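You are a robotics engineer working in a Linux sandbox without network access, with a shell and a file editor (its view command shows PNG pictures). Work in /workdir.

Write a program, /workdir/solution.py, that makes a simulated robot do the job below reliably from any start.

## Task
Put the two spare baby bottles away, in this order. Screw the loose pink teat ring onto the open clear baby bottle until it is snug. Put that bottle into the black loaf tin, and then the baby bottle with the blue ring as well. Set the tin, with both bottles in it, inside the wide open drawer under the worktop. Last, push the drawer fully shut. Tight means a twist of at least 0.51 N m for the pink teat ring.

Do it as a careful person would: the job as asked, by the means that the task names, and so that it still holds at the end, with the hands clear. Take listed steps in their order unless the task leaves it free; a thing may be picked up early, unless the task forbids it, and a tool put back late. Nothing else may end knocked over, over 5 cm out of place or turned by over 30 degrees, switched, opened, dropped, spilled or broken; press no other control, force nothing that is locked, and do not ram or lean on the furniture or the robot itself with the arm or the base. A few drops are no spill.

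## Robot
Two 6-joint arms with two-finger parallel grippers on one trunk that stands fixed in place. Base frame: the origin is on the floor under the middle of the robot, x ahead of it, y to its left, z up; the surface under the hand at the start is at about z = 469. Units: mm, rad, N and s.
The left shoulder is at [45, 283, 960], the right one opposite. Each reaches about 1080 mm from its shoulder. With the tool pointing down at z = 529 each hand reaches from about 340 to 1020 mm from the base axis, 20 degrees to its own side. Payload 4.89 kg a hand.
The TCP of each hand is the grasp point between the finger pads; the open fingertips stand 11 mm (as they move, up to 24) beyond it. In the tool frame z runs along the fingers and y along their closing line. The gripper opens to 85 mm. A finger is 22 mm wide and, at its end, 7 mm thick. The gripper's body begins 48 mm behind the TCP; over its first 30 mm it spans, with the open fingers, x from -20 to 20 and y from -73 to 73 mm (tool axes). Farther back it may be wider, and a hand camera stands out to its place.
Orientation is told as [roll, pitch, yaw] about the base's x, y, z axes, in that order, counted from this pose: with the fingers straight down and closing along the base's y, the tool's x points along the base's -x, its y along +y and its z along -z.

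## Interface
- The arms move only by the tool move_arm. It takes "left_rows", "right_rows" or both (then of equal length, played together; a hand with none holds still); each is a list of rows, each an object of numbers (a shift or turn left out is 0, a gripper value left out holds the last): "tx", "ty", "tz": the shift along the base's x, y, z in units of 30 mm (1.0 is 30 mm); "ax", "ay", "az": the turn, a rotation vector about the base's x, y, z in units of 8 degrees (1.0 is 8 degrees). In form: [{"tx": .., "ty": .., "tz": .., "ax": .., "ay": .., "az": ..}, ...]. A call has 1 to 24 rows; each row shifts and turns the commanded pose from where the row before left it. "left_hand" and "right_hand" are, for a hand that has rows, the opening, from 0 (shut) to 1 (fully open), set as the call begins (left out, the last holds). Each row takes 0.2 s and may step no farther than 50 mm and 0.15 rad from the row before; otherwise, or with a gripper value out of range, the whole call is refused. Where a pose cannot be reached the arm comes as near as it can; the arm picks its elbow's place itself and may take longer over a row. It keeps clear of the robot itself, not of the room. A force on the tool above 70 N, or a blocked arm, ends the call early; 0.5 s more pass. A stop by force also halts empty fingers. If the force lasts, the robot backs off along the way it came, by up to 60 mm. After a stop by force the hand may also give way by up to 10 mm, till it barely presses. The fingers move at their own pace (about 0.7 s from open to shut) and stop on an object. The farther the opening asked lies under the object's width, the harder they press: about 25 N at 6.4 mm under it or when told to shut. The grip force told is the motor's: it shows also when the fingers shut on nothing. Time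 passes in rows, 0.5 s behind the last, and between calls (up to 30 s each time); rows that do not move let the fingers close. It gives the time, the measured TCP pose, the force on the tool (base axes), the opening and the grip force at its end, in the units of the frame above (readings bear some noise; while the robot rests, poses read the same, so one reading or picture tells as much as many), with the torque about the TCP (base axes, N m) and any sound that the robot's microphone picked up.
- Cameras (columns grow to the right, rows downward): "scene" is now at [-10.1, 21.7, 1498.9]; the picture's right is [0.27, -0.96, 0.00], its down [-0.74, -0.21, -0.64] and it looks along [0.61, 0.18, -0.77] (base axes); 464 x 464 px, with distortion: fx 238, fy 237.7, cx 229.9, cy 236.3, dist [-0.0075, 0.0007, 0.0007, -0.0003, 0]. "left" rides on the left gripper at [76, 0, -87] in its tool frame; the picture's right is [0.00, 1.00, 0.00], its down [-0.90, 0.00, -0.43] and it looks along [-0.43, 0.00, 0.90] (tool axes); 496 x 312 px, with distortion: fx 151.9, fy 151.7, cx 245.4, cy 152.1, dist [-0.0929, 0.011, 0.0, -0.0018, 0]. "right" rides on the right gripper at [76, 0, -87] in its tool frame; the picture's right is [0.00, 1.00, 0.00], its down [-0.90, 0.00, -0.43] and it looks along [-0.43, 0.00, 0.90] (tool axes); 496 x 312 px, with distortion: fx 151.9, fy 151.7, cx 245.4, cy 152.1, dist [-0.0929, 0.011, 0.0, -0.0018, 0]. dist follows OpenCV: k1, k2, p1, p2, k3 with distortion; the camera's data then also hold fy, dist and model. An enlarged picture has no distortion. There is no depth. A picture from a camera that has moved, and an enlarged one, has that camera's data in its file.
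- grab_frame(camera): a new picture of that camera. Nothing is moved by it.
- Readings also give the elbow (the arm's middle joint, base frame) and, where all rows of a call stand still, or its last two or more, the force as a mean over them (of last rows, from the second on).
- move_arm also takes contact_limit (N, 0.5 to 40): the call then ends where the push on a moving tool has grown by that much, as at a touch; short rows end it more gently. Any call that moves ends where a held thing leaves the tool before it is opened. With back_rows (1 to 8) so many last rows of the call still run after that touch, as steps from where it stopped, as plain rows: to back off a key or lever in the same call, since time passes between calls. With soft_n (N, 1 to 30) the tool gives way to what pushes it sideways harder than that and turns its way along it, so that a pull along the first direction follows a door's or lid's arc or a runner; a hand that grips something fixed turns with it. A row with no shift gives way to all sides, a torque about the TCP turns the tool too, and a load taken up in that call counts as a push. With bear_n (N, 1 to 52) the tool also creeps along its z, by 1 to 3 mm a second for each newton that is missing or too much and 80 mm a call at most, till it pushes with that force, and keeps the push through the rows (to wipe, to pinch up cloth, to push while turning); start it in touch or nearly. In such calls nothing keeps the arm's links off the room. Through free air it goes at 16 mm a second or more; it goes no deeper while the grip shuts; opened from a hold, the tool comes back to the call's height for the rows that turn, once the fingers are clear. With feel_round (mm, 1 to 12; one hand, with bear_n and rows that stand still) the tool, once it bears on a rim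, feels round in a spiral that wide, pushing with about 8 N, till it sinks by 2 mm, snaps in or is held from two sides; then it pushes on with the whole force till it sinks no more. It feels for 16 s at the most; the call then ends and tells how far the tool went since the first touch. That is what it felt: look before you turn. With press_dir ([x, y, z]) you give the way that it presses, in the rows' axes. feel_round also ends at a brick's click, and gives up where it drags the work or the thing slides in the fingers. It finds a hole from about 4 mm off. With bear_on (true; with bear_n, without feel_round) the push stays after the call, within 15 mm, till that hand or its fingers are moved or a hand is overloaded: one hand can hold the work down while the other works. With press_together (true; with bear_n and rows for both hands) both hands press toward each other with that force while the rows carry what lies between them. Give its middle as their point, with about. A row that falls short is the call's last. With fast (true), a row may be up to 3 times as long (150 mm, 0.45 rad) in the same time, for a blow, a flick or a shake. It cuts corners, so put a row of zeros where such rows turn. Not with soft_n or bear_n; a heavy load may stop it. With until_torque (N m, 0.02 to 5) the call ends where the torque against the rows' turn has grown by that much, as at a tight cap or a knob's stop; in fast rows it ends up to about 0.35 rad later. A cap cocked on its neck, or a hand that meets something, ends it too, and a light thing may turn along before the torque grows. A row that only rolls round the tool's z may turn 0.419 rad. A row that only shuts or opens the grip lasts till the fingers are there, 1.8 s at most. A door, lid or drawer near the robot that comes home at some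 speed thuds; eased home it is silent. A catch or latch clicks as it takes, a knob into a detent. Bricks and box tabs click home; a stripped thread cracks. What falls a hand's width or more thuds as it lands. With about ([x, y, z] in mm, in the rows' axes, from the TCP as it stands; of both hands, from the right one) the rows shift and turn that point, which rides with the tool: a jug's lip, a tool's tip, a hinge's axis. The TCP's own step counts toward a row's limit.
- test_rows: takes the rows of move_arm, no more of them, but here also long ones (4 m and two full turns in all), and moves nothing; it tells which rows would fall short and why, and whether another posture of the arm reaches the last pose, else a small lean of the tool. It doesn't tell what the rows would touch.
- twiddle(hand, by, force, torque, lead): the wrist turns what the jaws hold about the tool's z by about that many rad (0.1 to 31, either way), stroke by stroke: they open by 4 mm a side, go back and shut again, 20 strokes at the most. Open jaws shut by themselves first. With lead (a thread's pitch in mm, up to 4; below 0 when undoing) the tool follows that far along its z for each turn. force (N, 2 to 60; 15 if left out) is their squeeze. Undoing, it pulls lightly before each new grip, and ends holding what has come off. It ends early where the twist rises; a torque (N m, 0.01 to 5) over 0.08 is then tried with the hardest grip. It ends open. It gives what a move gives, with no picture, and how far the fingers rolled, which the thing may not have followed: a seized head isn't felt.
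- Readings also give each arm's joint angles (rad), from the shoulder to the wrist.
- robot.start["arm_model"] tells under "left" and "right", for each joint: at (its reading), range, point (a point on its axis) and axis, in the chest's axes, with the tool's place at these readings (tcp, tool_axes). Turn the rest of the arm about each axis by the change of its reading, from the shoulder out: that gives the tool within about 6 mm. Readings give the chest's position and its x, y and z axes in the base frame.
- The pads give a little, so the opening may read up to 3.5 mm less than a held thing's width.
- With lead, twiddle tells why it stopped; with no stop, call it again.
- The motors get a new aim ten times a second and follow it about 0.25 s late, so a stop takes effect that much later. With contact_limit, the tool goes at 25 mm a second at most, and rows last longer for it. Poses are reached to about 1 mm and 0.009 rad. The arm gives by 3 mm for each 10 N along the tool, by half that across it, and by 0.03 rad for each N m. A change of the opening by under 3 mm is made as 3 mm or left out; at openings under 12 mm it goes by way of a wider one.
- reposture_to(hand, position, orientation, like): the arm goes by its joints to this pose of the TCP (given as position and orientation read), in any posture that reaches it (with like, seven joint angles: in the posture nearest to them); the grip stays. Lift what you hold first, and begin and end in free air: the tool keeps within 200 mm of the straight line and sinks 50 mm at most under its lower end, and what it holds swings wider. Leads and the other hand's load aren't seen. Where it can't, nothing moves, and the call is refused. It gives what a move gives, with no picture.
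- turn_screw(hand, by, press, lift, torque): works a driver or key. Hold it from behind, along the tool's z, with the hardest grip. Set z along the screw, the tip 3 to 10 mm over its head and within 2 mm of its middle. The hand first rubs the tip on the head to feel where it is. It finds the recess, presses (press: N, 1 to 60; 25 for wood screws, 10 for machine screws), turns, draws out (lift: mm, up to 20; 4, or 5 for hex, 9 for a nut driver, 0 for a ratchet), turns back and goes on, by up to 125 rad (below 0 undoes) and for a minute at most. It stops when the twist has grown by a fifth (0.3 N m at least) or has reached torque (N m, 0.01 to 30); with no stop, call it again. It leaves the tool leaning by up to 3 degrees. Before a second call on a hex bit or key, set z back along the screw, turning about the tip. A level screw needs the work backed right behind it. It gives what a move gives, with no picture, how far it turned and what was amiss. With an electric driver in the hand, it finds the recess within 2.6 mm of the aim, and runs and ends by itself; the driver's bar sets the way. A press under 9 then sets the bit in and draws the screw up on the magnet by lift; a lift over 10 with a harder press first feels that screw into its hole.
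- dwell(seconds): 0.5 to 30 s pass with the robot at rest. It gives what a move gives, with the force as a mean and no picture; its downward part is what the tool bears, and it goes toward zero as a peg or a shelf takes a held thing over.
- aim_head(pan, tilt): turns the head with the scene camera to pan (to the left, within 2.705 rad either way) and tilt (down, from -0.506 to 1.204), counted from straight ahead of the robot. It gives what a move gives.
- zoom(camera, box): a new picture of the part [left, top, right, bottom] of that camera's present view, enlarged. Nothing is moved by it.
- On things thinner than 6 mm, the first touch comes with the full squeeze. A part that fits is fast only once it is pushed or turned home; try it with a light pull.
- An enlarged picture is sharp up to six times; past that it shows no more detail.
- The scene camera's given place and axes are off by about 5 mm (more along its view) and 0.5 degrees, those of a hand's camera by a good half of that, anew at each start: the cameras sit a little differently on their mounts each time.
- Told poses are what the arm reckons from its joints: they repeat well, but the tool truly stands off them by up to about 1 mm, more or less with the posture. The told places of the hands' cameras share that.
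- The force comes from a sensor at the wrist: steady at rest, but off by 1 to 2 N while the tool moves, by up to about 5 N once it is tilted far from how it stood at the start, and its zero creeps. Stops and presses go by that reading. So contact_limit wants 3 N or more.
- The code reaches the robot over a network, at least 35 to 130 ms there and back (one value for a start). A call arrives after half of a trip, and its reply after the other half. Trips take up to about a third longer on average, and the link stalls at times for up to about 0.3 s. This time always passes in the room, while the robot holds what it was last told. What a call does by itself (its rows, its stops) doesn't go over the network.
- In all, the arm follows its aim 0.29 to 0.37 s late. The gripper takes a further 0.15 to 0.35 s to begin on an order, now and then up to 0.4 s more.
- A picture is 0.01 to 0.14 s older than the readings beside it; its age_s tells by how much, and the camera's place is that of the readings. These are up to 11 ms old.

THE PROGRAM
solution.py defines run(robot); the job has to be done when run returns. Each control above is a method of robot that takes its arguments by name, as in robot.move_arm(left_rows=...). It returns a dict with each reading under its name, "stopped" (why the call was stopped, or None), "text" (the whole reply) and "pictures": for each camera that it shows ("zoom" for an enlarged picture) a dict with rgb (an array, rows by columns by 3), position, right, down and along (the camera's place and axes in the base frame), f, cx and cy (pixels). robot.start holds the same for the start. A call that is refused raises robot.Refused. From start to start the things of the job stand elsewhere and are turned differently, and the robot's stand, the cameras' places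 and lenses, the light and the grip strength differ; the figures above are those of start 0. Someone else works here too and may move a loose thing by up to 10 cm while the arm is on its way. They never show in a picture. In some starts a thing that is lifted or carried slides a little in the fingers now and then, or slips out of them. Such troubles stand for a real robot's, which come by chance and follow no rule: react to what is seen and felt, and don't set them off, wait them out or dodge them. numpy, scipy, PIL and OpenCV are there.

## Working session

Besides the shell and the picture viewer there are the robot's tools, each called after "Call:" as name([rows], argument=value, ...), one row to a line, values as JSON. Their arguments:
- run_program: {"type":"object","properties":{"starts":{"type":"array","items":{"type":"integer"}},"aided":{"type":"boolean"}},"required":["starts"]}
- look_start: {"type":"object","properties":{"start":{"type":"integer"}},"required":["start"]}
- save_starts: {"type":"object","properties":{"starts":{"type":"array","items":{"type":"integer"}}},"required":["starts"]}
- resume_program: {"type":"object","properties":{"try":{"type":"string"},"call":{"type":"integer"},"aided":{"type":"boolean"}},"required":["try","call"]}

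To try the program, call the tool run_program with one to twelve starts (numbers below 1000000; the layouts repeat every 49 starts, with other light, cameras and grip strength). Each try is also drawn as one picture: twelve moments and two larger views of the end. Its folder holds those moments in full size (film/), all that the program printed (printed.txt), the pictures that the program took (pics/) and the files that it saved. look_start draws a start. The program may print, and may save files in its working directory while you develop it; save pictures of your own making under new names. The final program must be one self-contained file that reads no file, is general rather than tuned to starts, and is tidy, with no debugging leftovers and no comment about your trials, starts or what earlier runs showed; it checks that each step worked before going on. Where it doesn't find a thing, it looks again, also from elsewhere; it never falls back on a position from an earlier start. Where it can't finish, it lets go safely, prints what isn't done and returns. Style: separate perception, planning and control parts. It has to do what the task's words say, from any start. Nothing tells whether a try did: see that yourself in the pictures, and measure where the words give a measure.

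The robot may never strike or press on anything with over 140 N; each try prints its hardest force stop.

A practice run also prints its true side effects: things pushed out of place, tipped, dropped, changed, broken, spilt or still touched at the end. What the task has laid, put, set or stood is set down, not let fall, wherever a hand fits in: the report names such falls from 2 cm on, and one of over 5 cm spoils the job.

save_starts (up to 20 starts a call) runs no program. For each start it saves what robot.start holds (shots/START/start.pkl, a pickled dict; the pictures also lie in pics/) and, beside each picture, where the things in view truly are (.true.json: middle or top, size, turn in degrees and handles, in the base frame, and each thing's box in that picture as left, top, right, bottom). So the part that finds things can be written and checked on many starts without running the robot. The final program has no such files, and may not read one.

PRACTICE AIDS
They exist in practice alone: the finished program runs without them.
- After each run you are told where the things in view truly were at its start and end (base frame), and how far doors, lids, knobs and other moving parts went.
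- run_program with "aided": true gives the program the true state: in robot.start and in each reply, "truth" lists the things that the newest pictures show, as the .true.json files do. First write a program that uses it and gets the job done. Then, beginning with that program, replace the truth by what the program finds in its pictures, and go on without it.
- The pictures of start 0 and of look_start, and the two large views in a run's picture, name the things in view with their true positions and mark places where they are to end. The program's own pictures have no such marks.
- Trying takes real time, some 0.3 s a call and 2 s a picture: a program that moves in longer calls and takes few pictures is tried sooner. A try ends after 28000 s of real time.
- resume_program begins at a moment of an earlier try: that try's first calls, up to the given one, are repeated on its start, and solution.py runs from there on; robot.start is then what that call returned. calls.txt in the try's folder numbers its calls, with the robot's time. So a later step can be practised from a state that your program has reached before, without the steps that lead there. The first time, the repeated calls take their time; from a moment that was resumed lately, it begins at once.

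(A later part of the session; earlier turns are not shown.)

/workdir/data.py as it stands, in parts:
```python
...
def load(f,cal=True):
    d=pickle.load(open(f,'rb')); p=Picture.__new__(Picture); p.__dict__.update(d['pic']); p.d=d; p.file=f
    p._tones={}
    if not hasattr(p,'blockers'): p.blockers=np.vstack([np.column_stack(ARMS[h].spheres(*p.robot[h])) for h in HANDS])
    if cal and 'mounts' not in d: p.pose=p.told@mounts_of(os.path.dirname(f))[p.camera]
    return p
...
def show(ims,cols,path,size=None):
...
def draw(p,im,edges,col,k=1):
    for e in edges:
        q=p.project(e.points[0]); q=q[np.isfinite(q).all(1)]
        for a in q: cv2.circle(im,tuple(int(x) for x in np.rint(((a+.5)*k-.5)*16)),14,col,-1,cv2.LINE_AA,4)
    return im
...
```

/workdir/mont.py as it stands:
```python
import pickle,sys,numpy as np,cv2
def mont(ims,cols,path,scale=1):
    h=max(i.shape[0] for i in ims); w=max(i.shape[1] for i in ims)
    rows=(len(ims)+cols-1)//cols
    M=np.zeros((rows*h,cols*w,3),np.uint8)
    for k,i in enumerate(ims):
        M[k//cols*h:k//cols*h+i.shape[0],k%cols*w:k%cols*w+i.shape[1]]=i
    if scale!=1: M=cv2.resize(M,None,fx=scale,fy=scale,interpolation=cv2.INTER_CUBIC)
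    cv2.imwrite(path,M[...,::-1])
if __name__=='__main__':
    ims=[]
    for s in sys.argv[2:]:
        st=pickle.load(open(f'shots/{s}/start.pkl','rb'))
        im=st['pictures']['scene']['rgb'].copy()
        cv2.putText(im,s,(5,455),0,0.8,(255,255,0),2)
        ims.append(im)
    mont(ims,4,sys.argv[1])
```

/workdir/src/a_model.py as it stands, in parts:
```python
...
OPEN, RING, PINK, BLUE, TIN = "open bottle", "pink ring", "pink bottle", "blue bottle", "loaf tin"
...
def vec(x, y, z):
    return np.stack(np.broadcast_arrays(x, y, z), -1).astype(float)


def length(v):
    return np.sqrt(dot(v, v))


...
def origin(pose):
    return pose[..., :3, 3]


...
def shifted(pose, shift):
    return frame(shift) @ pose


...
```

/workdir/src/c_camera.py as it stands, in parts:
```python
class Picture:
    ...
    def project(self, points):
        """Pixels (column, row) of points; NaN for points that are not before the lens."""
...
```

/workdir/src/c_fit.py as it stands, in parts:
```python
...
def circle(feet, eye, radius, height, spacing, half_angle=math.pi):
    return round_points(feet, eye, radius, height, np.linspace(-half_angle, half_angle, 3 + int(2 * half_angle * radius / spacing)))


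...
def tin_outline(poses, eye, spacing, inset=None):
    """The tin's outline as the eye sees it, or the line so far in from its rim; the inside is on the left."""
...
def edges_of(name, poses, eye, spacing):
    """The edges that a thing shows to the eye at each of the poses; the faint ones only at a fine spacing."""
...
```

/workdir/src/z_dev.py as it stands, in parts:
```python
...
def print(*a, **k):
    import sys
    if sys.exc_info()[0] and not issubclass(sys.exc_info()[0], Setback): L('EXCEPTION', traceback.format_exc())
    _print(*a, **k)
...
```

View /workdir/runs/023_start168/film.png

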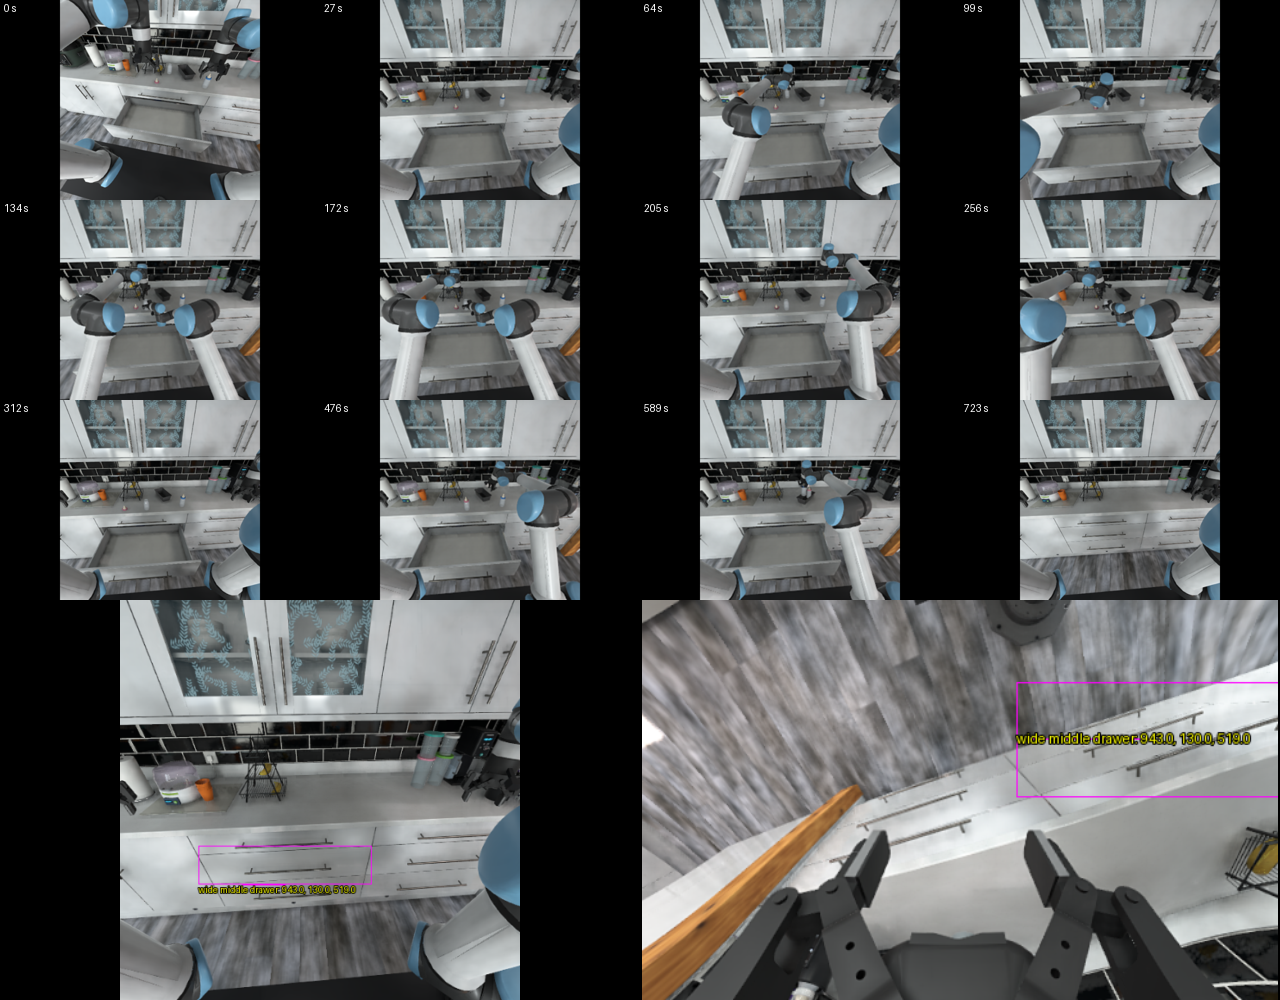

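```bash
cd /workdir && cat t_v.py; echo; cut -c1-230 runs/023_start168/log.txt | head -90; echo ======; tail -8 runs/023_start187/log.txt | cut -c1-260
```

```text
from data import *
run=sys.argv[1]; ims=[]
for n in sys.argv[2:]:
    p=load(glob.glob(f'runs/{run}/p{int(n):03d}_*.pkl')[0]); im=np.ascontiguousarray(p.rgb.copy())
    for name in (OPEN,RING,BLUE,TIN):
        if TRUE[name] in p.d['truth'] and 'centre' in p.d['truth'][TRUE[name]]:
            px=p.project(origin(true(p,name))[None])[0]
            if np.isfinite(px).all(): cv2.circle(im,tuple(int(v) for v in px),3,(0,255,0),1)
    cv2.putText(im,f'{n} {p.camera}',(3,12),0,.45,(255,255,0)); ims.append(im)
show(ims,3,'a.png',496)

   4.2 search 3 pics 13s: loaf tin q0.59 s1.4 at [ 443 -245  910]; blue bottle q0.54 s1.5 at [ 235 -441  910]; pink ring q0.46 s2.6 at [230  60 910]; open bottle q0.41 s1.0 at [442 -56 910]
   4.2 room [587.1 127.    0. ] 0.09 None {'scene': [1.4, -0.6, 3.4], 'left': [-1.4, 1.0, -4.6], 'right': [0.3, -1.9, -1.2]}
  34.5 search 3 pics 7s: loaf tin q0.58 s3.0 at [ 444 -245  910]; blue bottle q0.60 s2.0 at [ 236 -441  910]; pink ring q0.51 s3.0 at [231  61 910]; open bottle q0.43 s3.0 at [446 -55 910]
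  34.5 take left open bottle p35 slack 0.0
  49.0 inspect p13 left open bottle q0.50 s1.00 shift 7.0 at [452 -52 910]
  49.0 SETBACK the open bottle is not where it was
  55.1 take left open bottle p35 slack 15.0
  64.3 inspect p16 left open bottle q0.52 s1.00 shift 1.0 at [452 -53 910]
  68.1 inspect p18 left open bottle q0.43 s1.00 shift 4.3 at [455 -50 910]
  71.7 MOVED p19 left loaf tin [62. 43.  0.] at [ 506 -202  910]
  80.4 took 57.1 mm 25 N
  80.4 MOVED p20 scene loaf tin [-66. -43.   0.] at [ 440 -245  910]
  90.5 move_arm left [794.3, 76.3, 976.6] [2.3, -2.4, 2.4] 57.1 24.6 ["stopped in row 10 (left hand): the force on the tool changed by as much as was asked; the commanded pose now lies on the row's lin"]
  95.6 inspect p22 left open bottle q0.50 s1.00 shift 2.1 at [210 -49 910]
 102.6 take right open bottle p25 slack 0.0
 110.3 inspect p25 right open bottle q0.50 s1.00 shift 1.8 at [209 -50 910]
 114.3 inspect p27 right open bottle q0.38 s1.00 shift 5.8 at [204 -52 910]
 126.5 took 59.5 mm 25 N
 144.1 pinpoint open bottle q0.35 shift 2.4 [793.2  76.5 910. ] at [206 -51 910]
 144.1 take left pink ring p90 slack 0.0
 153.8 inspect p33 left pink ring q0.69 s1.00 shift 2.1 at [233  62 910]
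 156.4 inspect p35 left pink ring q0.63 s1.00 shift 1.1 at [233  61 910]
 167.9 took 52.1 mm 24 N
 171.6 move_arm left [811.0, 147.2, 1023.3] [0.2, 0.8, -0.3] 12.0 1.4 ['stopped in row 5 (left hand): the held thing left the tool; the commanded pose is now the measured one']
 171.6 SETBACK stopped in row 5 (left hand): the held thing left the tool; the commanded pose is now the measured one
 171.6 SETBACK the pink ring slipped out of the fingers
 209.3 search 3 pics 0s: pink ring q0.51 s2.2 at [229  56 910]
 209.3 take right open bottle p25 slack 0.0
 217.4 inspect p44 right open bottle q0.53 s1.00 shift 3.2 at [209 -50 910]
 221.4 inspect p46 right open bottle q0.38 s1.00 shift 6.1 at [204 -53 910]
 233.3 took 59.5 mm 24 N
 251.0 pinpoint open bottle q0.33 shift 3.6 [793.8  76.3 910. ] at [207 -51 910]
 251.0 take left pink ring p90 slack 0.0
 260.7 inspect p52 left pink ring q0.69 s1.00 shift 2.1 at [231  57 910]
 263.5 inspect p54 left pink ring q0.63 s1.00 shift 1.0 at [230  56 910]
 273.4 took 51.6 mm 25 N
 278.2 ring in hand [ 0.3 -2.8  0. ] slid -4.6 at [ 207  -54 1040]
 278.2 SETBACK the ring has slid in the fingers
 288.6 move_arm left [802.4, 307.2, 931.1] [0.7, 1.0, 0.9] 50.9 23.7 ["stopped in row 10 (left hand): the force on the tool changed by as much as was asked; the commanded pose now lies on the row's lin"]
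 328.5 search 3 pics 5s: loaf tin q0.59 s3.0 at [ 444 -246  910]; blue bottle q0.60 s2.0 at [ 236 -441  910]; pink ring q0.49 s2.0 at [213 179 910]; open bottle q0.29 s2.6 at [206 -53 910]
 328.5 take right open bottle p25 slack 0.0
 341.4 inspect p64 right open bottle q0.52 s1.00 shift 4.5 at [210 -51 910]
 345.4 MOVED p65 right loaf tin [-39.  65.   0.] at [ 405 -180  910]
 345.4 inspect p66 right open bottle q0.38 s1.00 shift 6.5 at [204 -53 910]
 357.2 took 59.5 mm 24 N
 376.4 pinpoint open bottle q0.35 shift 2.6 [794.  76. 910.] at [207 -51 910]
 376.4 take left pink ring p90 slack 0.0
 383.8 inspect p72 left pink ring q0.69 s1.00 shift 3.0 at [215 181 910]
 386.5 inspect p74 left pink ring q0.63 s1.00 shift 0.8 at [216 180 910]
 397.9 took 50.9 mm 24 N
 397.9 MOVED p76 scene loaf tin [ 32. -65.   0.] at [ 438 -245  910]
 403.6 ring in hand [1.2 0.3 0. ] slid -2.1 at [ 208  -51 1041]
 410.2 move_arm left [793.3, 75.3, 1045.6] [0.2, 0.4, 0.1] 50.9 25.1 ["stopped in row 9 (left hand): the force on the tool changed by as much as was asked; the commanded pose now lies on the row's line"]
 414.6 move_arm left [794.9, 75.0, 1037.7] [0.3, 0.0, 0.5] 50.9 24.5 ['the left tool went since the first touch: [1.8, 0.0, -7.7]', 'stopped in row 2 (left hand): it sank and bears again, or is held from two sides; the commanded p
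 448.9 twiddle left [792.6, 72.8, 1035.5] [0.7, 0.1, -0.2] 64.8 0.0 ['fingers rolled: 4.381', 'strokes: 4', 'stopped: the twist at the wrist rose to the torque asked for']
 451.2 inspect p79 left pink bottle q0.64 s1.00 shift 6.1 at [203 -54 910]
 468.9 take right loaf tin p77 slack 0.0
 476.4 inspect p82 right loaf tin q0.47 s1.00 shift 7.5 at [ 445 -243  910]
 479.5 inspect p84 right loaf tin q0.45 s0.87 shift 3.8 at [ 448 -241  910]
 490.7 took 6.5 mm 24 N
 500.7 move_arm right [876.3, -82.6, 949.9] [-0.7, -0.3, -1.7] 6.7 23.5 ["stopped in row 9 (right hand): the force on the tool changed by as much as was asked; the commanded pose now lies on the row's lin"]
 505.8 inspect p88 right loaf tin q0.52 s0.87 shift 6.4 at [ 382 -282  910]
 512.8 take right pink bottle p45 slack 0.0
 519.6 inspect p91 right pink bottle q0.54 s1.00 shift 0.4 at [203 -54 910]
 522.3 inspect p93 right pink bottle q0.55 s1.00 shift 0.3 at [203 -54 910]
 534.2 took 52.1 mm 24 N
 540.6 inspect p97 right loaf tin q0.49 s0.48 shift 6.7 at [ 376 -283  910]
 551.4 move_arm right [1007.1, -197.0, 1029.9] [1.3, 0.0, 2.2] 52.1 24.9 ["stopped in row 9 (right hand): the force on the tool changed by as much as was asked; the commanded pose now lies on the row's lin"]
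 556.3 inspect p99 right pink bottle q0.54 s1.00 shift 0.2 at [ 424 -322  914]
 562.8 take right blue bottle p60 slack 0.0
 568.7 inspect p102 right blue bottle q0.59 s1.00 shift 3.6 at [ 240 -440  910]
 570.8 inspect p104 right blue bottle q0.58 s1.00 shift 0.3 at [ 240 -440  910]
 582.5 took 52.1 mm 25 N
 588.5 inspect p108 right loaf tin q0.58 s0.64 shift 1.8 at [ 374 -282  910]
 599.7 move_arm right [910.1, -115.3, 1032.5] [-0.3, 0.1, 2.1] 52.1 24.7 ["stopped in row 11 (right hand): the force on the tool changed by as much as was asked; the commanded pose now lies on the row's li"]
 604.4 inspect p110 right blue bottle q0.57 s1.00 shift 0.7 at [ 327 -243  914]
 611.0 take right loaf tin p77 slack 0.0
 616.0 inspect p113 right loaf tin q0.45 s0.76 shift 1.0 at [ 375 -281  910]
 619.3 inspect p115 right loaf tin q0.58 s0.65 shift 1.4 at [ 375 -280  910]
 630.6 took 6.5 mm 24 N
 648.1 move_arm right [532.6, 75.1, 506.2] [-0.1, -0.4, -2.0] 6.5 23.4 ["stopped in row 10 (right hand): the force on the tool changed by as much as was asked; the commanded pose now lies on the row's li"]
 653.2 inspect p118 right loaf tin q0.59 s0.65 shift 1.6 at [-54  -1 469]
 711.0 move_arm left [724.1, 127.9, 674.6] [0.5, -1.2, 1.6] 0.0 15.2 ['heard: click', "stopped in row 9 (left hand): the force on the tool changed by as much as was asked; the commanded pose now lies on the row's line"]
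======
 433.6 take right loaf tin p77 slack 0.0
 437.0 inspect p76 right loaf tin q0.55 s0.76 shift 3.4 at [ 431 -245  910]
 440.6 inspect p78 right loaf tin q0.58 s0.64 shift 0.5 at [ 431 -246  910]
 453.3 took 6.2 mm 37 N
 472.0 move_arm right [489.7, 78.6, 506.8] [-0.4, 1.3, 0.3] 6.2 37.8 ["stopped in row 11 (right hand): the force on the tool changed by as much as was asked; the commanded pose now lies on the row's li"]
 477.4 inspect p81 right loaf tin q0.56 s0.64 shift 2.3 at [-57   2 469]
 510.0 move_arm left [721.3, -21.1, 674.1] [-6.3, 12.5, 0.9] 0.0 31.4 ['heard: click']
 512.2 move_arm left [721.2, -22.1, 674.5] [0.0, 3.4, 1.3] 0.0 30.9 ["stopped in row 8 (left hand): the force on the tool changed by as much as was asked; the commanded pose now lies on the row's line"]
```

```bash
cd /workdir && cat src/c_fit.py
```

```text
# Tones: weights of red, green and blue. Patterns: weights of the left, the middle and the right of an edge.
LIGHT, PINKISH, BLUISH, MILKY = (1 / 3, 1 / 3, 1 / 3), (1.0, -2.0, 1.0), (-1.0, 0.0, 1.0), (-0.7, 0.3, 1.4)
STEP, DROP, DARK_LINE, BRIGHT_LINE = (1, 0, -1), (-1, 0, 1), (1, -2, 1), (-1, 2, -1)


@dataclass
class Edge:
    """A line (N, K, 3) that N trial poses would show, and the contrast that is expected across it.

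    A line with a weight below zero is one that they would not show.
    """
    points: np.ndarray
    tone: tuple
    pattern: tuple
    usual: float               # the contrast that counts half
    weight: float = 1.0
    either_way: bool = False


def evidence(picture, edges, reach):
    """For each trial pose, how well its edges match the picture (up to 1) and what share of them is in view."""
    match = seen = whole = 0.0
    for edge in edges:
        pixels = picture.project(edge.points).astype(np.float32)
        steps, middles = np.diff(pixels, axis=1), (pixels[:, 1:] + pixels[:, :-1]) / 2
        points = (edge.points[:, 1:] + edge.points[:, :-1]) / 2
        shown = picture.shows(points, middles)
        left = np.nan_to_num(steps[..., ::-1] * np.float32([reach, -reach]) / (length(steps)[..., None] + 1e-6))
        tone, middles = picture.tone(edge.tone, 0.5 * reach), np.nan_to_num(middles)
        contrast = sum(weight * cv2.remap(tone, middles + side * left, None, cv2.INTER_LINEAR, borderMode=cv2.BORDER_REPLICATE)
                       for side, weight in zip((1, 0, -1), edge.pattern) if weight)
        contrast = np.abs(contrast) if edge.either_way else contrast
        spans = edge.weight * length(np.cross(np.diff(edge.points, axis=1), unit(points - origin(picture.pose))))
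        match += (spans * shown * contrast / (np.abs(contrast) + edge.usual)).sum(1)
        if edge.weight > 0:
            seen += (spans * shown).sum(1)
            whole += spans.sum(1)
    return match / whole, seen / whole


def refine(score, start, spread, rounds=6, count=160):
    """Values near the start that score best, found by drawing ever closer round the best of each round."""
    random, middle, shape = np.random.default_rng(0), np.asarray(start, float), np.diag(np.square(spread))
    for _ in range(rounds):
        trials = random.multivariate_normal(middle, shape, count)
        trials[0] = middle
        best = trials[np.argsort(-score(trials))[:count // 10]]
        middle, shape = best.mean(0), 0.1 * shape + 1.2 * np.cov(best.T)
    return middle


def peaks(score, trials, apart, count):
    """The trials that score best, no two of them closer than given in every value."""
    values = np.concatenate([score(trials[start:start + 2000]) for start in range(0, len(trials), 2000)])
    best = []
    while len(best) < count and np.isfinite(values).any():
        best.append(trials[np.argmax(values)])
        values[(np.abs(trials - best[-1]) < apart).all(1)] = -np.inf
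    return best


def poses_at(values, z):
    """Upright frames from rows of x, y and perhaps yaw."""
    values = np.asarray(values)
    return frame(vec(values[..., 0], values[..., 1], z), values[..., 2] if values.shape[-1] > 2 else 0.0)


# ---- the room

def mirrored(*lines):
    """Lines on the left half of the drawer, and their twins on the right half."""
    return list(lines) + [((b[0], -b[1], b[2]), (a[0], -a[1], a[2]), *rest) for a, b, *rest in lines]


# From, to, pattern, usual contrast, weight. A step is lighter on the left of its way.
ROOM_LINES = mirrored(
    ((WALL_U, 0, UPSTAND_Z), (WALL_U, 800, UPSTAND_Z), STEP, 0.4, 0.6),
    ((WORKTOP_EDGE_U, 0, WORKTOP_Z - 1), (WORKTOP_EDGE_U, 700, WORKTOP_Z - 1), STEP, 0.1, 0.5),
    ((FRONTS_U, PANEL_HALF, DRAWER_TOP_Z + 3), (FRONTS_U, 0, DRAWER_TOP_Z + 3), STEP, 0.2, 1.0),
    ((FRONTS_U, PANEL_HALF + 3, DRAWER_TOP_Z + 15), (FRONTS_U, PANEL_HALF + 3, 850), DARK_LINE, 0.1, 2.0),
    ((UPPER_HANDLE_U, 0, UPPER_HANDLE_Z), (UPPER_HANDLE_U, UPPER_HANDLE_HALF, UPPER_HANDLE_Z), DARK_LINE, 0.3, 1.5),
    ((UPPER_HANDLE_U, 224, UPPER_HANDLE_Z), (FRONTS_U, 224, UPPER_HANDLE_Z), DARK_LINE, 0.3, 4.0),
    ((PANEL_IN_U, 0, DRAWER_TOP_Z), (PANEL_IN_U, PANEL_HALF, DRAWER_TOP_Z), STEP, 0.15, 1.0),
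    ((PANEL_IN_U, PANEL_HALF - 3, DRAWER_TOP_Z), (PANEL_OUT_U, PANEL_HALF - 3, DRAWER_TOP_Z), STEP, 0.15, 6.0),
    ((PANEL_OUT_U, PANEL_HALF, DRAWER_TOP_Z), (PANEL_OUT_U, 0, DRAWER_TOP_Z), STEP, 0.15, 1.0),
    ((PANEL_IN_U, DRAWER_HALF, DRAWER_SIDE_Z), (UPPER_HANDLE_U, DRAWER_HALF, DRAWER_SIDE_Z), STEP, 0.15, 1.0),
)


def room_match(picture, rooms, reach):
    """How well the kitchen's lines fit a picture, for each of the trial room frames."""
    edges = [Edge(placed(rooms, np.linspace(a, b, 2 + int(math.dist(a, b) / (30 * reach)))), LIGHT, *rest) for a, b, *rest in ROOM_LINES]
    return evidence(picture, edges, reach)[0]


def mounts_at(values):
    mounts = frame(values[..., :3])
    mounts[..., :3, :3] = Rotation.from_rotvec(values[..., 3:]).as_matrix()
    return mounts


def find_mount(picture, room):
    """The small shift and turn of the head's camera on its mount with which its picture fits the room."""
    spread = np.array([5.0, 5.0, 8.0, 0.009, 0.009, 0.009])

    def score(reach):
        return lambda values: (room_match(picture, picture.pose @ np.linalg.inv(picture.told @ mounts_at(values)) @ room, reach)
                               - 0.002 * dot(values / spread, values / spread))

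    return mounts_at(refine(score(1.4), refine(score(2.5), np.zeros(6), spread * 1.5, 5, 300), spread * 0.5, 8, 300))


def find_room(pictures):
    """The room frame that fits the whole pictures best, and how well; the hands' cameras have the last word."""
    def score(reach, chosen=pictures):
        return lambda values: np.mean([room_match(picture, poses_at(values, 0.0), reach) for picture in chosen], 0)

    ahead, aside, yaw = combinations(np.arange(380.0, 800.0, 20.0), np.arange(-500.0, 501.0, 50.0), np.radians(np.arange(-66, 67, 3.0)))
    trials = np.c_[ahead * np.cos(yaw) - aside * np.sin(yaw), ahead * np.sin(yaw) + aside * np.cos(yaw), yaw]
    found = np.array([refine(score(2.5), peak, (25, 25, 0.03)) for peak in peaks(score(4.0), trials, (60, 60, 0.1), 4)])
    best = found[np.argmax(score(2.5)(found))]
    exact = score(1.6, [picture for picture in pictures if picture.camera in HANDS])
    best = refine(exact, best, (8, 8, 0.008))
    return poses_at(best, 0.0), exact(best[None])[0]


# ---- the fingers

PAD_CORNERS = np.array([(-10, 43, -28.2), (-10, 43, 8.4), (12, 43, 8.4), (12, 48.8, 8.4), (12, 48.8, -28.2), (12, 43, -28.2), (12, 43, 8.4)])


def find_hand_mount(picture, tool):
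    """The shift of a hand's camera on its mount with which the open finger pads fit its picture."""
    picture = picture.hidden_by(np.zeros((0, 4)))
    line = np.vstack([np.linspace(a, b, 2 + int(length(a - b) / 3), endpoint=False) for a, b in zip(PAD_CORNERS, PAD_CORNERS[1:])])

    def score(reach):
        return lambda shifts: evidence(picture, [Edge(placed(tool @ frame(-shifts), line * [1, side, 1]), LIGHT, STEP, 0.2, either_way=True)
                                                 for side in (1, -1)], reach)[0]

    shift = refine(score(1.0), refine(score(2.0), np.zeros(3), (3, 3, 3), 4), (1, 1, 1), 4)
    return frame(picture.told[:3, :3].T @ tool[:3, :3] @ shift)


# ---- the things

BOTTLE_PROFILE = np.array([(26.2, 0), (28.7, 5), (28.7, 86), (NECK_RADIUS, 101), (NECK_RADIUS, BOTTLE_HEIGHT)])
BAND_PROFILE = np.array([(BAND_RADIUS, 0), (BAND_RADIUS, BAND_HEIGHT - 2), (BAND_RADIUS - 2, BAND_HEIGHT)])
HALO_PROFILE = np.array([(42.0, 0), (42.0, 60), (42.0, 118)])
TEAT_RADIUS = 17.0


def round_points(feet, eye, radius, height, angle):
    """Points (N, K, 3) on upright round things; the angle counts from the side that faces the eye."""
    angle = angle + np.arctan2(*(eye - feet).T[1::-1])[:, None]
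    return feet[:, None] + vec(radius * np.cos(angle), radius * np.sin(angle), height)


def circle(feet, eye, radius, height, spacing, half_angle=math.pi):
    return round_points(feet, eye, radius, height, np.linspace(-half_angle, half_angle, 3 + int(2 * half_angle * radius / spacing)))


def round_outline(feet, eye, profile, spacing):
    """The outline of a turned shape as the eye sees it, with the inside on its left."""
    (radius, height), sight = profile.T, eye - feet
    slope = np.diff(radius) / np.diff(height)
    grazing = np.arccos(np.clip((radius[:-1] + slope * (sight[:, 2:] - height[:-1])) / length(sight[:, :2])[:, None], -1, 1))
    angle = np.repeat(np.c_[np.zeros(len(feet)), grazing, math.pi * (sight[:, 2] > height[-1])], 2, axis=1)[:, 1:-1]
    radius, height = np.repeat(radius, 2), np.repeat(height, 2)
    spans = np.hypot(np.diff(height), radius[1:] * np.diff(angle).mean(0))
    marks = np.interp(np.linspace(0, spans.sum(), 2 + int(spans.sum() / spacing)), np.r_[0, np.cumsum(spans)], np.arange(len(radius)))
    blend = np.maximum(1 - np.abs(np.r_[marks, marks[-2::-1]] - np.arange(len(radius))[:, None]), 0)
    side = np.r_[np.ones(len(marks)), -np.ones(len(marks) - 1)]
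    return round_points(feet, eye, radius @ blend, height @ blend, side * (angle @ blend))


def tin_outline(poses, eye, spacing, inset=None):
    """The tin's outline as the eye sees it, or the line so far in from its rim; the inside is on the left."""
    corners = []
    eyes = np.einsum("nji,nj->ni", poses[:, :3, :3], eye - origin(poses))
    for quarter in range(4):
        out, on = frame(np.zeros(3), quarter * math.pi / 2)[:3, :2].T
        (rim, rim_half), (foot, foot_half) = (np.roll(half, quarter) - (inset or 1.5) for half in (TIN_HALF, TIN_FOOT_HALF))
        facing = (eyes @ out - foot > eyes[:, 2] * (rim - foot) / TIN_HEIGHT)[:, None] & (inset is None)
        for share in np.linspace(-1, 1, 2 + int(2 * rim_half / spacing)):
            corners.append(np.where(facing, foot * out + share * (foot_half - 8) * on, rim * out + share * (rim_half - 10) * on + TIN_HEIGHT * UP))
    return placed(poses, np.stack(corners + corners[:1], 1))


def edges_of(name, poses, eye, spacing):
    """The edges that a thing shows to the eye at each of the poses; the faint ones only at a fine spacing."""
    feet = origin(poses)
    if name == TIN:
        return [Edge(tin_outline(poses, eye, 2.5 * spacing, inset), LIGHT, DROP, 0.25, weight)
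                for inset, weight in ((None, 0.5), (1.5, 1.0), (9.5, 0.6))[:3 if spacing < 15 else 1]]
    if name == OPEN:
        outline, rim = round_outline(feet, eye, BOTTLE_PROFILE, spacing), circle(feet, eye, NECK_RADIUS - 0.5, BOTTLE_HEIGHT, spacing)
        if spacing < 5:
            return [Edge(outline, MILKY, STEP, 0.06, either_way=True), Edge(rim, LIGHT, BRIGHT_LINE, 0.05, 2.0 if spacing < 3 else 0.5)]
        return [Edge(outline, BLUISH, STEP, 0.02, 0.45), Edge(outline, PINKISH, STEP, 0.015, 0.3), Edge(outline, LIGHT, STEP, 0.05, 0.25)]
    feet, tone = feet + (name != RING) * RING_TIGHT_Z * UP, BLUISH if name == BLUE else PINKISH
    return [Edge(round_outline(feet, eye, BAND_PROFILE, spacing), tone, STEP, 0.2),
            Edge(circle(feet, eye, TEAT_RADIUS, BAND_HEIGHT, spacing, 1.7), tone, DROP, 0.2)]


# How well a thing's edges may fit where it is not.
CHANCE_QUALITY = {TIN: 0.2, OPEN: 0.1, RING: 0.15, PINK: 0.15, BLUE: 0.15}


@dataclass
class Match:
    """Where a thing fits some pictures best, how well, and how many pictures' worth of it is in view."""
    pose: np.ndarray
    quality: float
    seen: float


def locate(name, pictures, places, z, expected=None):
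    """The best fit of an upright thing at height z, near one of the trial places (x, y) or (x, y, yaw).

    Where the pictures leave a doubt, the place that was expected wins. With none expected, the faint
    open bottle has to stand free of other edges.
    """
    middle = np.r_[places[:, :2].mean(0), z + 60]

    def edges(poses, eye, spacing):
        lines = edges_of(name, poses, eye, spacing)
        if name == OPEN and expected is None and spacing > 5:
            lines.append(Edge(round_outline(origin(poses), eye, HALO_PROFILE, spacing), LIGHT, STEP, 0.2, -0.4, either_way=True))
        return lines

    def judge(values, reach, spacing):
        poses = poses_at(values, z)
        return np.sum([evidence(picture, edges(poses, origin(picture.pose), spacing), max(1.4, reach * picture.scale_at(middle)))
                       for picture in pictures], 0)

    def surprise(values):
        return 0.0 if expected is None else 0.06 - 0.06 / (1 + (length(values[:, :2] - expected[:2]) / 15) ** 2)

    def score(reach, spacing):
        return lambda values: np.array([1.0, -CHANCE_QUALITY[name]]) @ judge(values, reach, spacing) - surprise(values)

    size = np.array([1.0, 1.0, 0.007])[:places.shape[1]]
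    rough = peaks(score(8.0, 20.0) if name == TIN else score(5.0, 13.0), places, 25 * size, 4)
    rough += [] if expected is None else [expected]
    found = np.array([refine(score(3.0, 8.0), place, 5 * size, 3, 100) for place in rough])
    found = np.where([[length(places[:, :2] - place[:2]).min() < 12] for place in found], found, rough)
    best = found[np.argmax(score(2.5, 6.0)(found))]
    best = refine(score(1.0, 4.0), refine(score(1.5, 4.0), best, 6 * size, 4, 200), 1.5 * size, 3, 100)
    match, seen = judge(best[None], 2.5, 6.0)[:, 0]
    return Match(poses_at(best, z), match / max(seen, 0.3), seen)


def pinpoint(name, pictures, foot):
    """A bottle's foot and the quality of the fit, from pictures taken all round it by one camera.

    That camera's own error turns with it, so it is fitted along with the foot and drops out.
    """
    def score(reach, spacing):
        def of(values):
            total = 0.0
            for picture in pictures:
                right = unit(picture.pose[:3, 0] * [1, 1, 0])
                feet = vec(values[:, 0], values[:, 1], foot[2]) + values[:, 2:] @ [right, np.cross(UP, right)]
                total += evidence(picture, edges_of(name, frame(feet), origin(picture.pose), spacing), reach * picture.scale_at(foot + 100 * UP))[0]
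            return total / len(pictures) - 0.004 * dot(values[:, 2:], values[:, 2:])
        return of

    trials = np.column_stack(combinations(foot[0] + np.arange(-12, 13), foot[1] + np.arange(-12, 13), 0, 0))
    found = np.array([refine(score(1.0, 2.5), peak, (1.2,) * 4, 5, 200) for peak in peaks(score(1.6, 2.9), trials, 3, 3)])
    best = refine(score(0.7, 1.5), found[np.argmax(score(0.7, 1.5)(found))], (0.4,) * 4, 4, 120)
    return vec(best[0], best[1], foot[2]), score(0.7, 1.5)(best[None])[0]


def ring_in_hand(picture, foot):
    """Where the foot of a gripped ring lies at the expected height, and how far it has slid below that."""
    picture = picture.hidden_by(np.zeros((0, 4)))

    def score(reach, spacing):
        return lambda feet: evidence(picture, edges_of(RING, frame(feet), origin(picture.pose), spacing), reach * picture.scale_at(foot))[0]

    level, free = (refine(score(1.0, 2.0), refine(score(3.0, 4.0), foot, (3, 3, 5 * rise), 6, 250), (1, 1, rise), 5, 200) for rise in (0, 1))
    return level, foot[2] - free[2]


# ---- the clutter

def disc(radius):
    return cv2.getStructuringElement(cv2.MORPH_ELLIPSE, (2 * round(radius / Clutter.CELL) + 1,) * 2)


def unusual(values, shown):
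    """Values on the clutter map's cells, less the smooth trend that most of the shown ones follow."""
    u, v = np.indices(Clutter.SHAPE) / 100.0
    terms = np.stack([np.ones_like(u), u, v, u * u, u * v, v * v], -1)
    known, given = terms[shown][::5], values[shown][::5]
    off = given - np.median(given)
    for _ in range(6):
        usual = np.abs(off) < 2.5 * np.median(np.abs(off))
        trend = np.linalg.lstsq(known[usual], given[usual], rcond=None)[0]
        off = given - known @ trend
    return np.where(shown, values - terms @ trend, 0).astype(np.float32)


def filled(mask):
    """The mask with each of its larger patches filled out to its convex hull."""
    result = mask.astype(np.uint8)
    for outline in cv2.findContours(cv2.morphologyEx(result, cv2.MORPH_CLOSE, disc(15)), cv2.RETR_EXTERNAL, cv2.CHAIN_APPROX_SIMPLE)[0]:
        cv2.fillConvexPoly(result, cv2.convexHull(outline), 1)
    return result


def worktop_view(picture, scene):
    """Three masks of the clutter map's cells: seen bare, seen covered by something strange, covered by a known thing."""
    cells = Clutter.cells()
    points = placed(scene.room, cells)
    pixels = picture.project(points).astype(np.float32)
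    in_view = picture.shows(points, pixels) & (np.abs(cells[..., 0] - WORKTOP_MIDDLE_U) < 285)
    shown = in_view & picture.hidden_by(scene.spheres() + [0, 0, 0, 5]).shows(points, pixels)
    if shown.sum() < 500:
        return np.zeros((3,) + Clutter.SHAPE, bool)
    light, blue, pink = (unusual(cv2.remap(picture.tone(tone, blur), np.nan_to_num(pixels), None, cv2.INTER_LINEAR), shown)
                         for tone, blur in ((LIGHT, 0.5), (BLUISH, 2.0), (PINKISH, 2.0)))
    odd = (cv2.morphologyEx(light, cv2.MORPH_BLACKHAT, disc(10)) > 0.14) | (light < -0.65) | (np.abs(blue) > 0.06) | (np.abs(pink) > 0.25)
    strange = filled(odd & (cv2.erode(np.uint8(shown), disc(15)) > 0))
    strange = cv2.dilate(strange, disc(5 if picture.camera in HANDS else 10)) > 0
    return shown & ~strange & ~odd, shown & strange, cv2.dilate(np.uint8(in_view & ~shown), disc(15)) > 0


def map_clutter(close, distant, scene):
    """How high something strange may stand at each cell: up to where a camera saw bare worktop past it.

    Distant pictures blur thin things away, so they cannot overrule the close ones.
    """
    cells = Clutter.cells()[..., :2]
    bare, strange, covered = np.stack([worktop_view(picture, scene) for picture in close + distant], 1)
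    bare[len(close):] &= ~strange[:len(close)].any(0)
    eyes = [local(scene.room, origin(picture.pose)) - WORKTOP_Z * UP for picture in close + distant]

    def free_at(height):
        return np.any([seen[Clutter.cell_of(eye[:2] + (cells - eye[:2]) * eye[2] / (eye[2] - height))] & (eye[2] > height + 60)
                       for eye, seen in zip(eyes, bare)], 0)

    apart = np.ones(Clutter.SHAPE, bool)
    for x, y, _, radius in moved_spheres(np.linalg.inv(scene.room), scene.spheres()):
        apart &= length(cells - [x, y]) > radius + 15
    unseen = ~covered.any(0) & (cells[..., 0] > WORKTOP_EDGE_U + 150) & (cells[..., 0] < WALL_U - 20)
    standing = cv2.morphologyEx(np.uint8(apart & ~bare.any(0) & (strange.any(0) | unseen)), cv2.MORPH_OPEN, disc(15))
    overhanging = apart & (cv2.dilate(standing, disc(25)) > 0) & ~free_at(50.0)
    taken = cv2.morphologyEx(standing | overhanging, cv2.MORPH_OPEN, disc(5)) > 0
    heights = np.where(taken, Clutter.TALLEST, 0.0)
    for height in np.arange(Clutter.TALLEST - 40, 90, -30):
        heights[taken & (cv2.erode(np.uint8(free_at(height)), disc(5)) > 0)] = height
    return Clutter(scene.room, heights)
```

```bash
cd /workdir && cat data.py && cat > t_fm.py <<'E'
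from data import *
ims=[]
for run,n,old,new in (('023_start168',19,None,(62,43)),('023_start168',65,None,(-39,65)),('023_start153',25,None,(-21,41)),('023_start187',41,None,(70,38))):
    p=load(glob.glob(f'runs/{run}/p{n:03d}_*.pkl')[0]); im=np.ascontiguousarray(p.rgb.copy())
    T=p.d['things'][TIN]
    for pose,col in ((T,(0,255,0)),(shifted(T,vec(*new,0)),(255,0,0))):
        px=p.project(tin_outline(pose[None],origin(p.pose),10.)[0])
        for q in px[np.isfinite(px[:,0])]: cv2.circle(im,tuple(int(v) for v in q),1,col,-1)
    cv2.putText(im,f'{run} {n} {p.camera}',(3,12),0,.45,(255,255,0)); ims.append(im)
show(ims,2,'a.png',600)
E
python3 t_fm.py
```

```text
import sys,time,json,pickle,glob,os
PARTS=[f for f in ('a_model','b_kin','c_scene','c_camera','c_fit','c_see','d_plan') if os.path.exists(f'/workdir/src/{f}.py')]
for _f in PARTS: exec(compile(open(f'/workdir/src/{_f}.py').read(),_f,'exec'))
from mont import mont
TRUE = {OPEN: 'pink baby bottle', PINK: 'pink baby bottle', BLUE: 'chilled milk bottle', TIN: 'loaf tin', RING: 'pink teat ring'}
def load(f,cal=True):
    d=pickle.load(open(f,'rb')); p=Picture.__new__(Picture); p.__dict__.update(d['pic']); p.d=d; p.file=f
    p._tones={}
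    if not hasattr(p,'blockers'): p.blockers=np.vstack([np.column_stack(ARMS[h].spheres(*p.robot[h])) for h in HANDS])
    if cal and 'mounts' not in d: p.pose=p.told@mounts_of(os.path.dirname(f))[p.camera]
    return p
@functools.cache
def mounts_of(run):
    c=run+'/mounts.pkl'
    if os.path.exists(c): return pickle.load(open(c,'rb'))
    P={p.camera:p for p in (load(f,False) for f in sorted(glob.glob(run+'/p*_first.pkl')))}; M={}
    for h in HANDS:
        tool=ARMS[h].pose(P[h].robot[h][0]); M[h]=find_hand_mount(P[h],tool); P[h].pose=P[h].told@M[h]
    room=find_room(list(P.values()))[0]; M['scene']=find_mount(P['scene'],room); M['room']=room
    pickle.dump(M,open(c,'wb')); return M
def true(p,name):
    t=p.d['truth'][TRUE[name]]
    return frame(np.r_[t['centre'][:2],t['foot_top_z'][0]],math.radians(t['yaw']) if name==TIN else 0.)
def files(pat,runs='01[56]_*'): return sorted(glob.glob(f'/workdir/runs/{runs}/p*_{pat}.pkl'))
def show(ims,cols,path,size=None):
    ims=[i if i.ndim==3 else np.dstack([i]*3) for i in ims]
    if size: ims=[cv2.resize(i,(size,int(size*i.shape[0]/i.shape[1])),interpolation=cv2.INTER_AREA) for i in ims]
    W=max(i.shape[1] for i in ims); rows=[]
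    for k in range(0,len(ims),cols):
        r=ims[k:k+cols]; H=max(i.shape[0] for i in r); o=np.zeros((H,W*cols,3),np.uint8)
        for j,i in enumerate(r): o[:i.shape[0],j*W:j*W+i.shape[1]]=i
        rows.append(o)
    cv2.imwrite('/workdir/view/'+path,np.vstack(rows)[...,::-1])
class StartBody:
    def __init__(s,st):
        s.reading=st; s.robot=s; s.start=st
        s.arms={h:Arm(st['arm_model'][h],np.array(st['chest position'])) for h in HANDS}
    def pose(s,hand):
        pose=frame(np.array(s.reading[f"{hand}_position"])); pose[:3,:3]=Rotation.from_euler("xyz",s.reading[f"{hand}_orientation"]).as_matrix()@np.diag([-1.,1,-1]); return pose
    def joints(s,hand): return np.array(s.reading[f"{hand}_joint angles"])[REAL_JOINTS]
    def opening(s,hand): return s.reading[f"{hand}_opening"]
    def spheres(s,hand): return np.column_stack(s.arms[hand].spheres(s.joints(hand),s.opening(hand)))
def shot(n):
    st=pickle.load(open(f'/workdir/shots/{n}/start.pkl','rb')); b=StartBody(st); T={}
    for c in ('scene','left','right'):
        j=json.load(open(f'/workdir/shots/{n}/pics/000_{c}.true.json'))
        for t in (j if isinstance(j,list) else j['things']): T[t['name']]=t
    d=T['wide middle drawer inside']; room=frame(np.array(d['top'])*[1,1,0],math.radians(d['yaw']+90))
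    return b,T,room
ARMS=shot(0)[0].arms
def draw(p,im,edges,col,k=1):
    for e in edges:
        q=p.project(e.points[0]); q=q[np.isfinite(q).all(1)]
        for a in q: cv2.circle(im,tuple(int(x) for x in np.rint(((a+.5)*k-.5)*16)),14,col,-1,cv2.LINE_AA,4)
    return im
IN_TOOL=Cameras(shot(0)[0]).in_tool['left']
```

View /workdir/view/a.png

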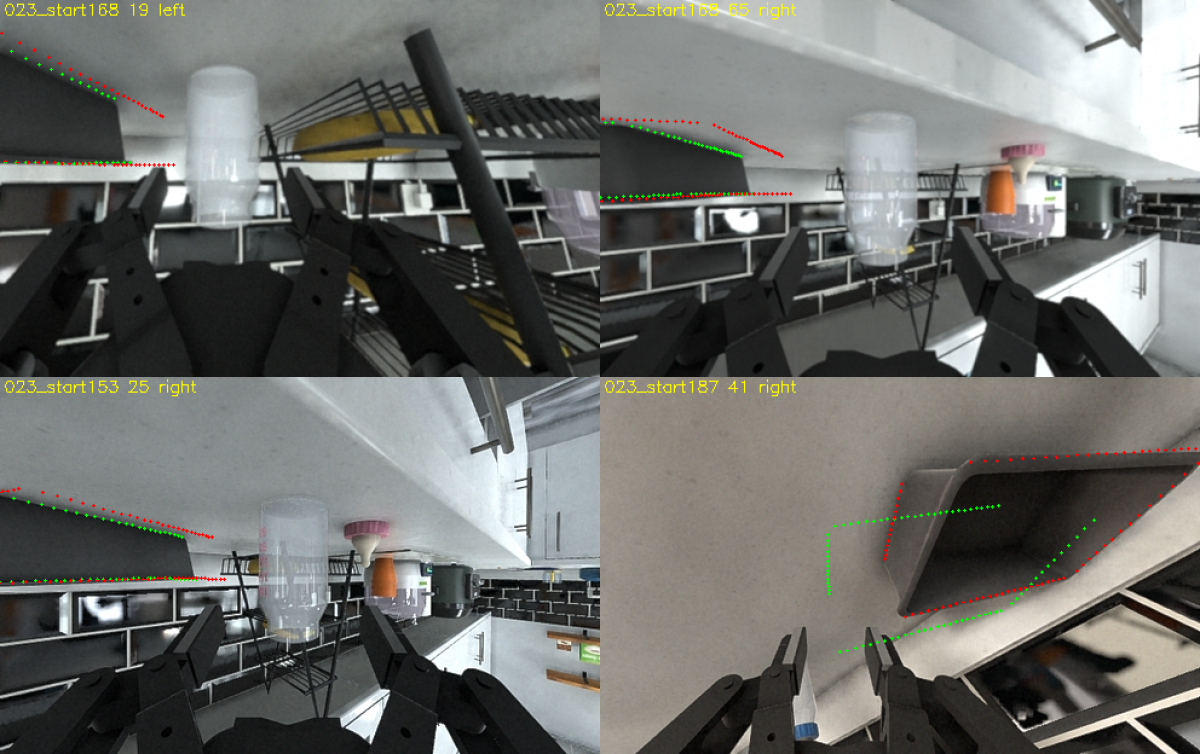

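```bash
cd /workdir && cat > t_fm2.py <<'E'
from data import *
for run,n in (('023_start168',19),('023_start168',65),('023_start153',25),('023_start187',41)):
    p=load(glob.glob(f'runs/{run}/p{n:03d}_*.pkl')[0]); T=p.d['things'][TIN]; print(run,n,(origin(p.pose)-origin(T)).round())
for f in sorted(glob.glob('runs/023_*/p*_loaftin.pkl')):
    p=load(f); T=p.d['things'][TIN]; d=origin(p.pose)-origin(T)
    if d[2]<170: print(f,d[2].round(),length(d[:2]).round())
ims=[]
for f in sorted(glob.glob('runs/023_start168/p*_sight_pinkring.pkl'))+sorted(glob.glob('runs/023_start150/p*_sight_pinkring.pkl')):
    p=load(f); im=np.ascontiguousarray(p.rgb.copy()); draw(p,im,edges_of(RING,p.d['things'][RING][None],origin(p.pose),2.),(0,255,0)); ims.append(im); print(f)
show(ims,3,'a.png',496)
E
python3 t_fm2.py; grep -h "ring in hand" runs/019*/log.txt runs/023*/log.txt runs/018*/log.txt | cut -c1-100; grep -H "left the tool" runs/01[5-9]*/log.txt runs/01[56]*/printed.txt 2>/dev/null| grep -v SETBACK | cut -c1-160
```

```text
023_start168 19 [-142.  167.   77.]
023_start168 65 [-394.  103.   56.]
023_start153 25 [-355.   37.   59.]
023_start187 41 [-151.  119.  170.]
runs/023_start120/p074_glimpse_loaftin.pkl 164.0 110.0
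runs/023_start134/p083_glimpse_loaftin.pkl 161.0 111.0
runs/023_start150/p034_glimpse_loaftin.pkl 161.0 159.0
runs/023_start150/p065_glimpse_loaftin.pkl 161.0 109.0
runs/023_start153/p045_glimpse_loaftin.pkl 141.0 173.0
runs/023_start153/p076_glimpse_loaftin.pkl 160.0 112.0
runs/023_start164/p074_glimpse_loaftin.pkl 153.0 111.0
runs/023_start168/p085_glimpse_loaftin.pkl 159.0 161.0
runs/023_start168/p116_glimpse_loaftin.pkl 160.0 111.0
runs/023_start181/p048_glimpse_loaftin.pkl 168.0 181.0
runs/023_start181/p079_glimpse_loaftin.pkl 162.0 111.0
runs/023_start184/p043_glimpse_loaftin.pkl 161.0 164.0
runs/023_start184/p074_glimpse_loaftin.pkl 161.0 110.0
runs/023_start187/p041_inspect_loaftin.pkl 170.0 192.0
runs/023_start187/p048_glimpse_loaftin.pkl 138.0 191.0
runs/023_start187/p050_inspect_loaftin.pkl 169.0 208.0
runs/023_start187/p051_inspect_loaftin.pkl 169.0 208.0
runs/023_start187/p079_glimpse_loaftin.pkl 159.0 108.0
runs/023_start192/p070_glimpse_loaftin.pkl 163.0 114.0
runs/023_start168/p057_sight_pinkring.pkl
runs/023_start168/p077_sight_pinkring.pkl
runs/023_start150/p026_sight_pinkring.pkl
 199.9 ring in hand [1.4 0.9 0. ] slid -2.9 err 1.0 dz 1
  94.9 ring in hand [ 0.5  0.3 -0. ] slid -2.5 err 1.3 dz 1
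 138.6 ring in hand [ 0.3 -0.7  0. ] slid -1.9 err 1.5 dz -0
 171.6 ring in hand [1.1 0.1 0. ] slid -2.7 err 2.0 dz -0
 141.8 ring in hand [1.5 0.8 0. ] slid -3.3 err 2.1 dz 0
 213.4 ring in hand [ 0.5 -0.2  0. ] slid -1.1 err 0.5 dz 1
 142.2 ring in hand [ 0.1  0.3 -0. ] slid -3.0 err 1.8 dz -0
 151.3 ring in hand [0.7 0.6 0. ] slid -2.0 err 1.0 dz -0
 163.4 ring in hand [-0.1  1.4  0. ] slid -3.9 err 3.4 dz -1
 160.2 ring in hand [0.4 0.4 0. ] slid -2.2 err 1.9 dz 1
 171.0 ring in hand [ 1.1 -0.2  0. ] slid -1.9 at [ 259 -176 1040]
 157.6 ring in hand [-0.6 -0.5  0. ] slid -0.6 at [ 226 -174 1040]
 112.9 ring in hand [-0.5 -0.1 -0. ] slid -3.0 at [ 235  -59 1040]
 200.8 ring in hand [-0.4 -0.4  0. ] slid -2.2 at [ 234  -49 1040]
 161.0 ring in hand [ 0.8  0.7 -0. ] slid -1.8 at [ 256  203 1040]
 278.2 ring in hand [ 0.3 -2.8  0. ] slid -4.6 at [ 207  -54 1040]
 403.6 ring in hand [1.2 0.3 0. ] slid -2.1 at [ 208  -51 1041]
 199.9 ring in hand [ 0.3  0.  -0. ] slid -2.9 at [ 260  -71 1040]
 162.2 ring in hand [-1.1 -0.5  0. ] slid -2.9 at [ 195  -25 1040]
 185.1 ring in hand [-0.2  1.3 -0. ] slid -1.9 at [ 283 -149 1040]
 183.6 ring in hand [-0.1 -0.5  0. ] slid -2.3 at [ 194  200 1040]
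 166.7 ring in hand [ 1.2 -1.1  0. ] slid -2.7 err 1.0 dz 0
runs/019_start119/log.txt: 451.8 move_arm right [731.7, -31.7, 978.8] [-0.7, 0.4, -0.2] 0.0 31.8 ['heard: thud, thud, thud, thud', 'stopped in row 10 (right han
runs/016_start54/printed.txt:[100 l open bottle p25 24N] [132 r pink ring p90 24N]     135.4 move_arm right [709.9, -186.5, 1039.5] [-0.3, -0.5, -0.3] 25.5 1.5 
runs/016_start61/printed.txt:[45 r open bottle p45 35N]     48.6 move_arm right [836.1, 106.3, 1004.1] [-0.5, -0.2, 0.2] 7.2 0.1 ['stopped in row 6 (right hand)
runs/016_start89/printed.txt:[215 r loaf tin p61 24N] [256 r pink bottle p45 24N]     259.9 move_arm right [671.9, -376.7, 1108.5] [0.3, -0.1, -1.7] 25.6 1.7 ['
```

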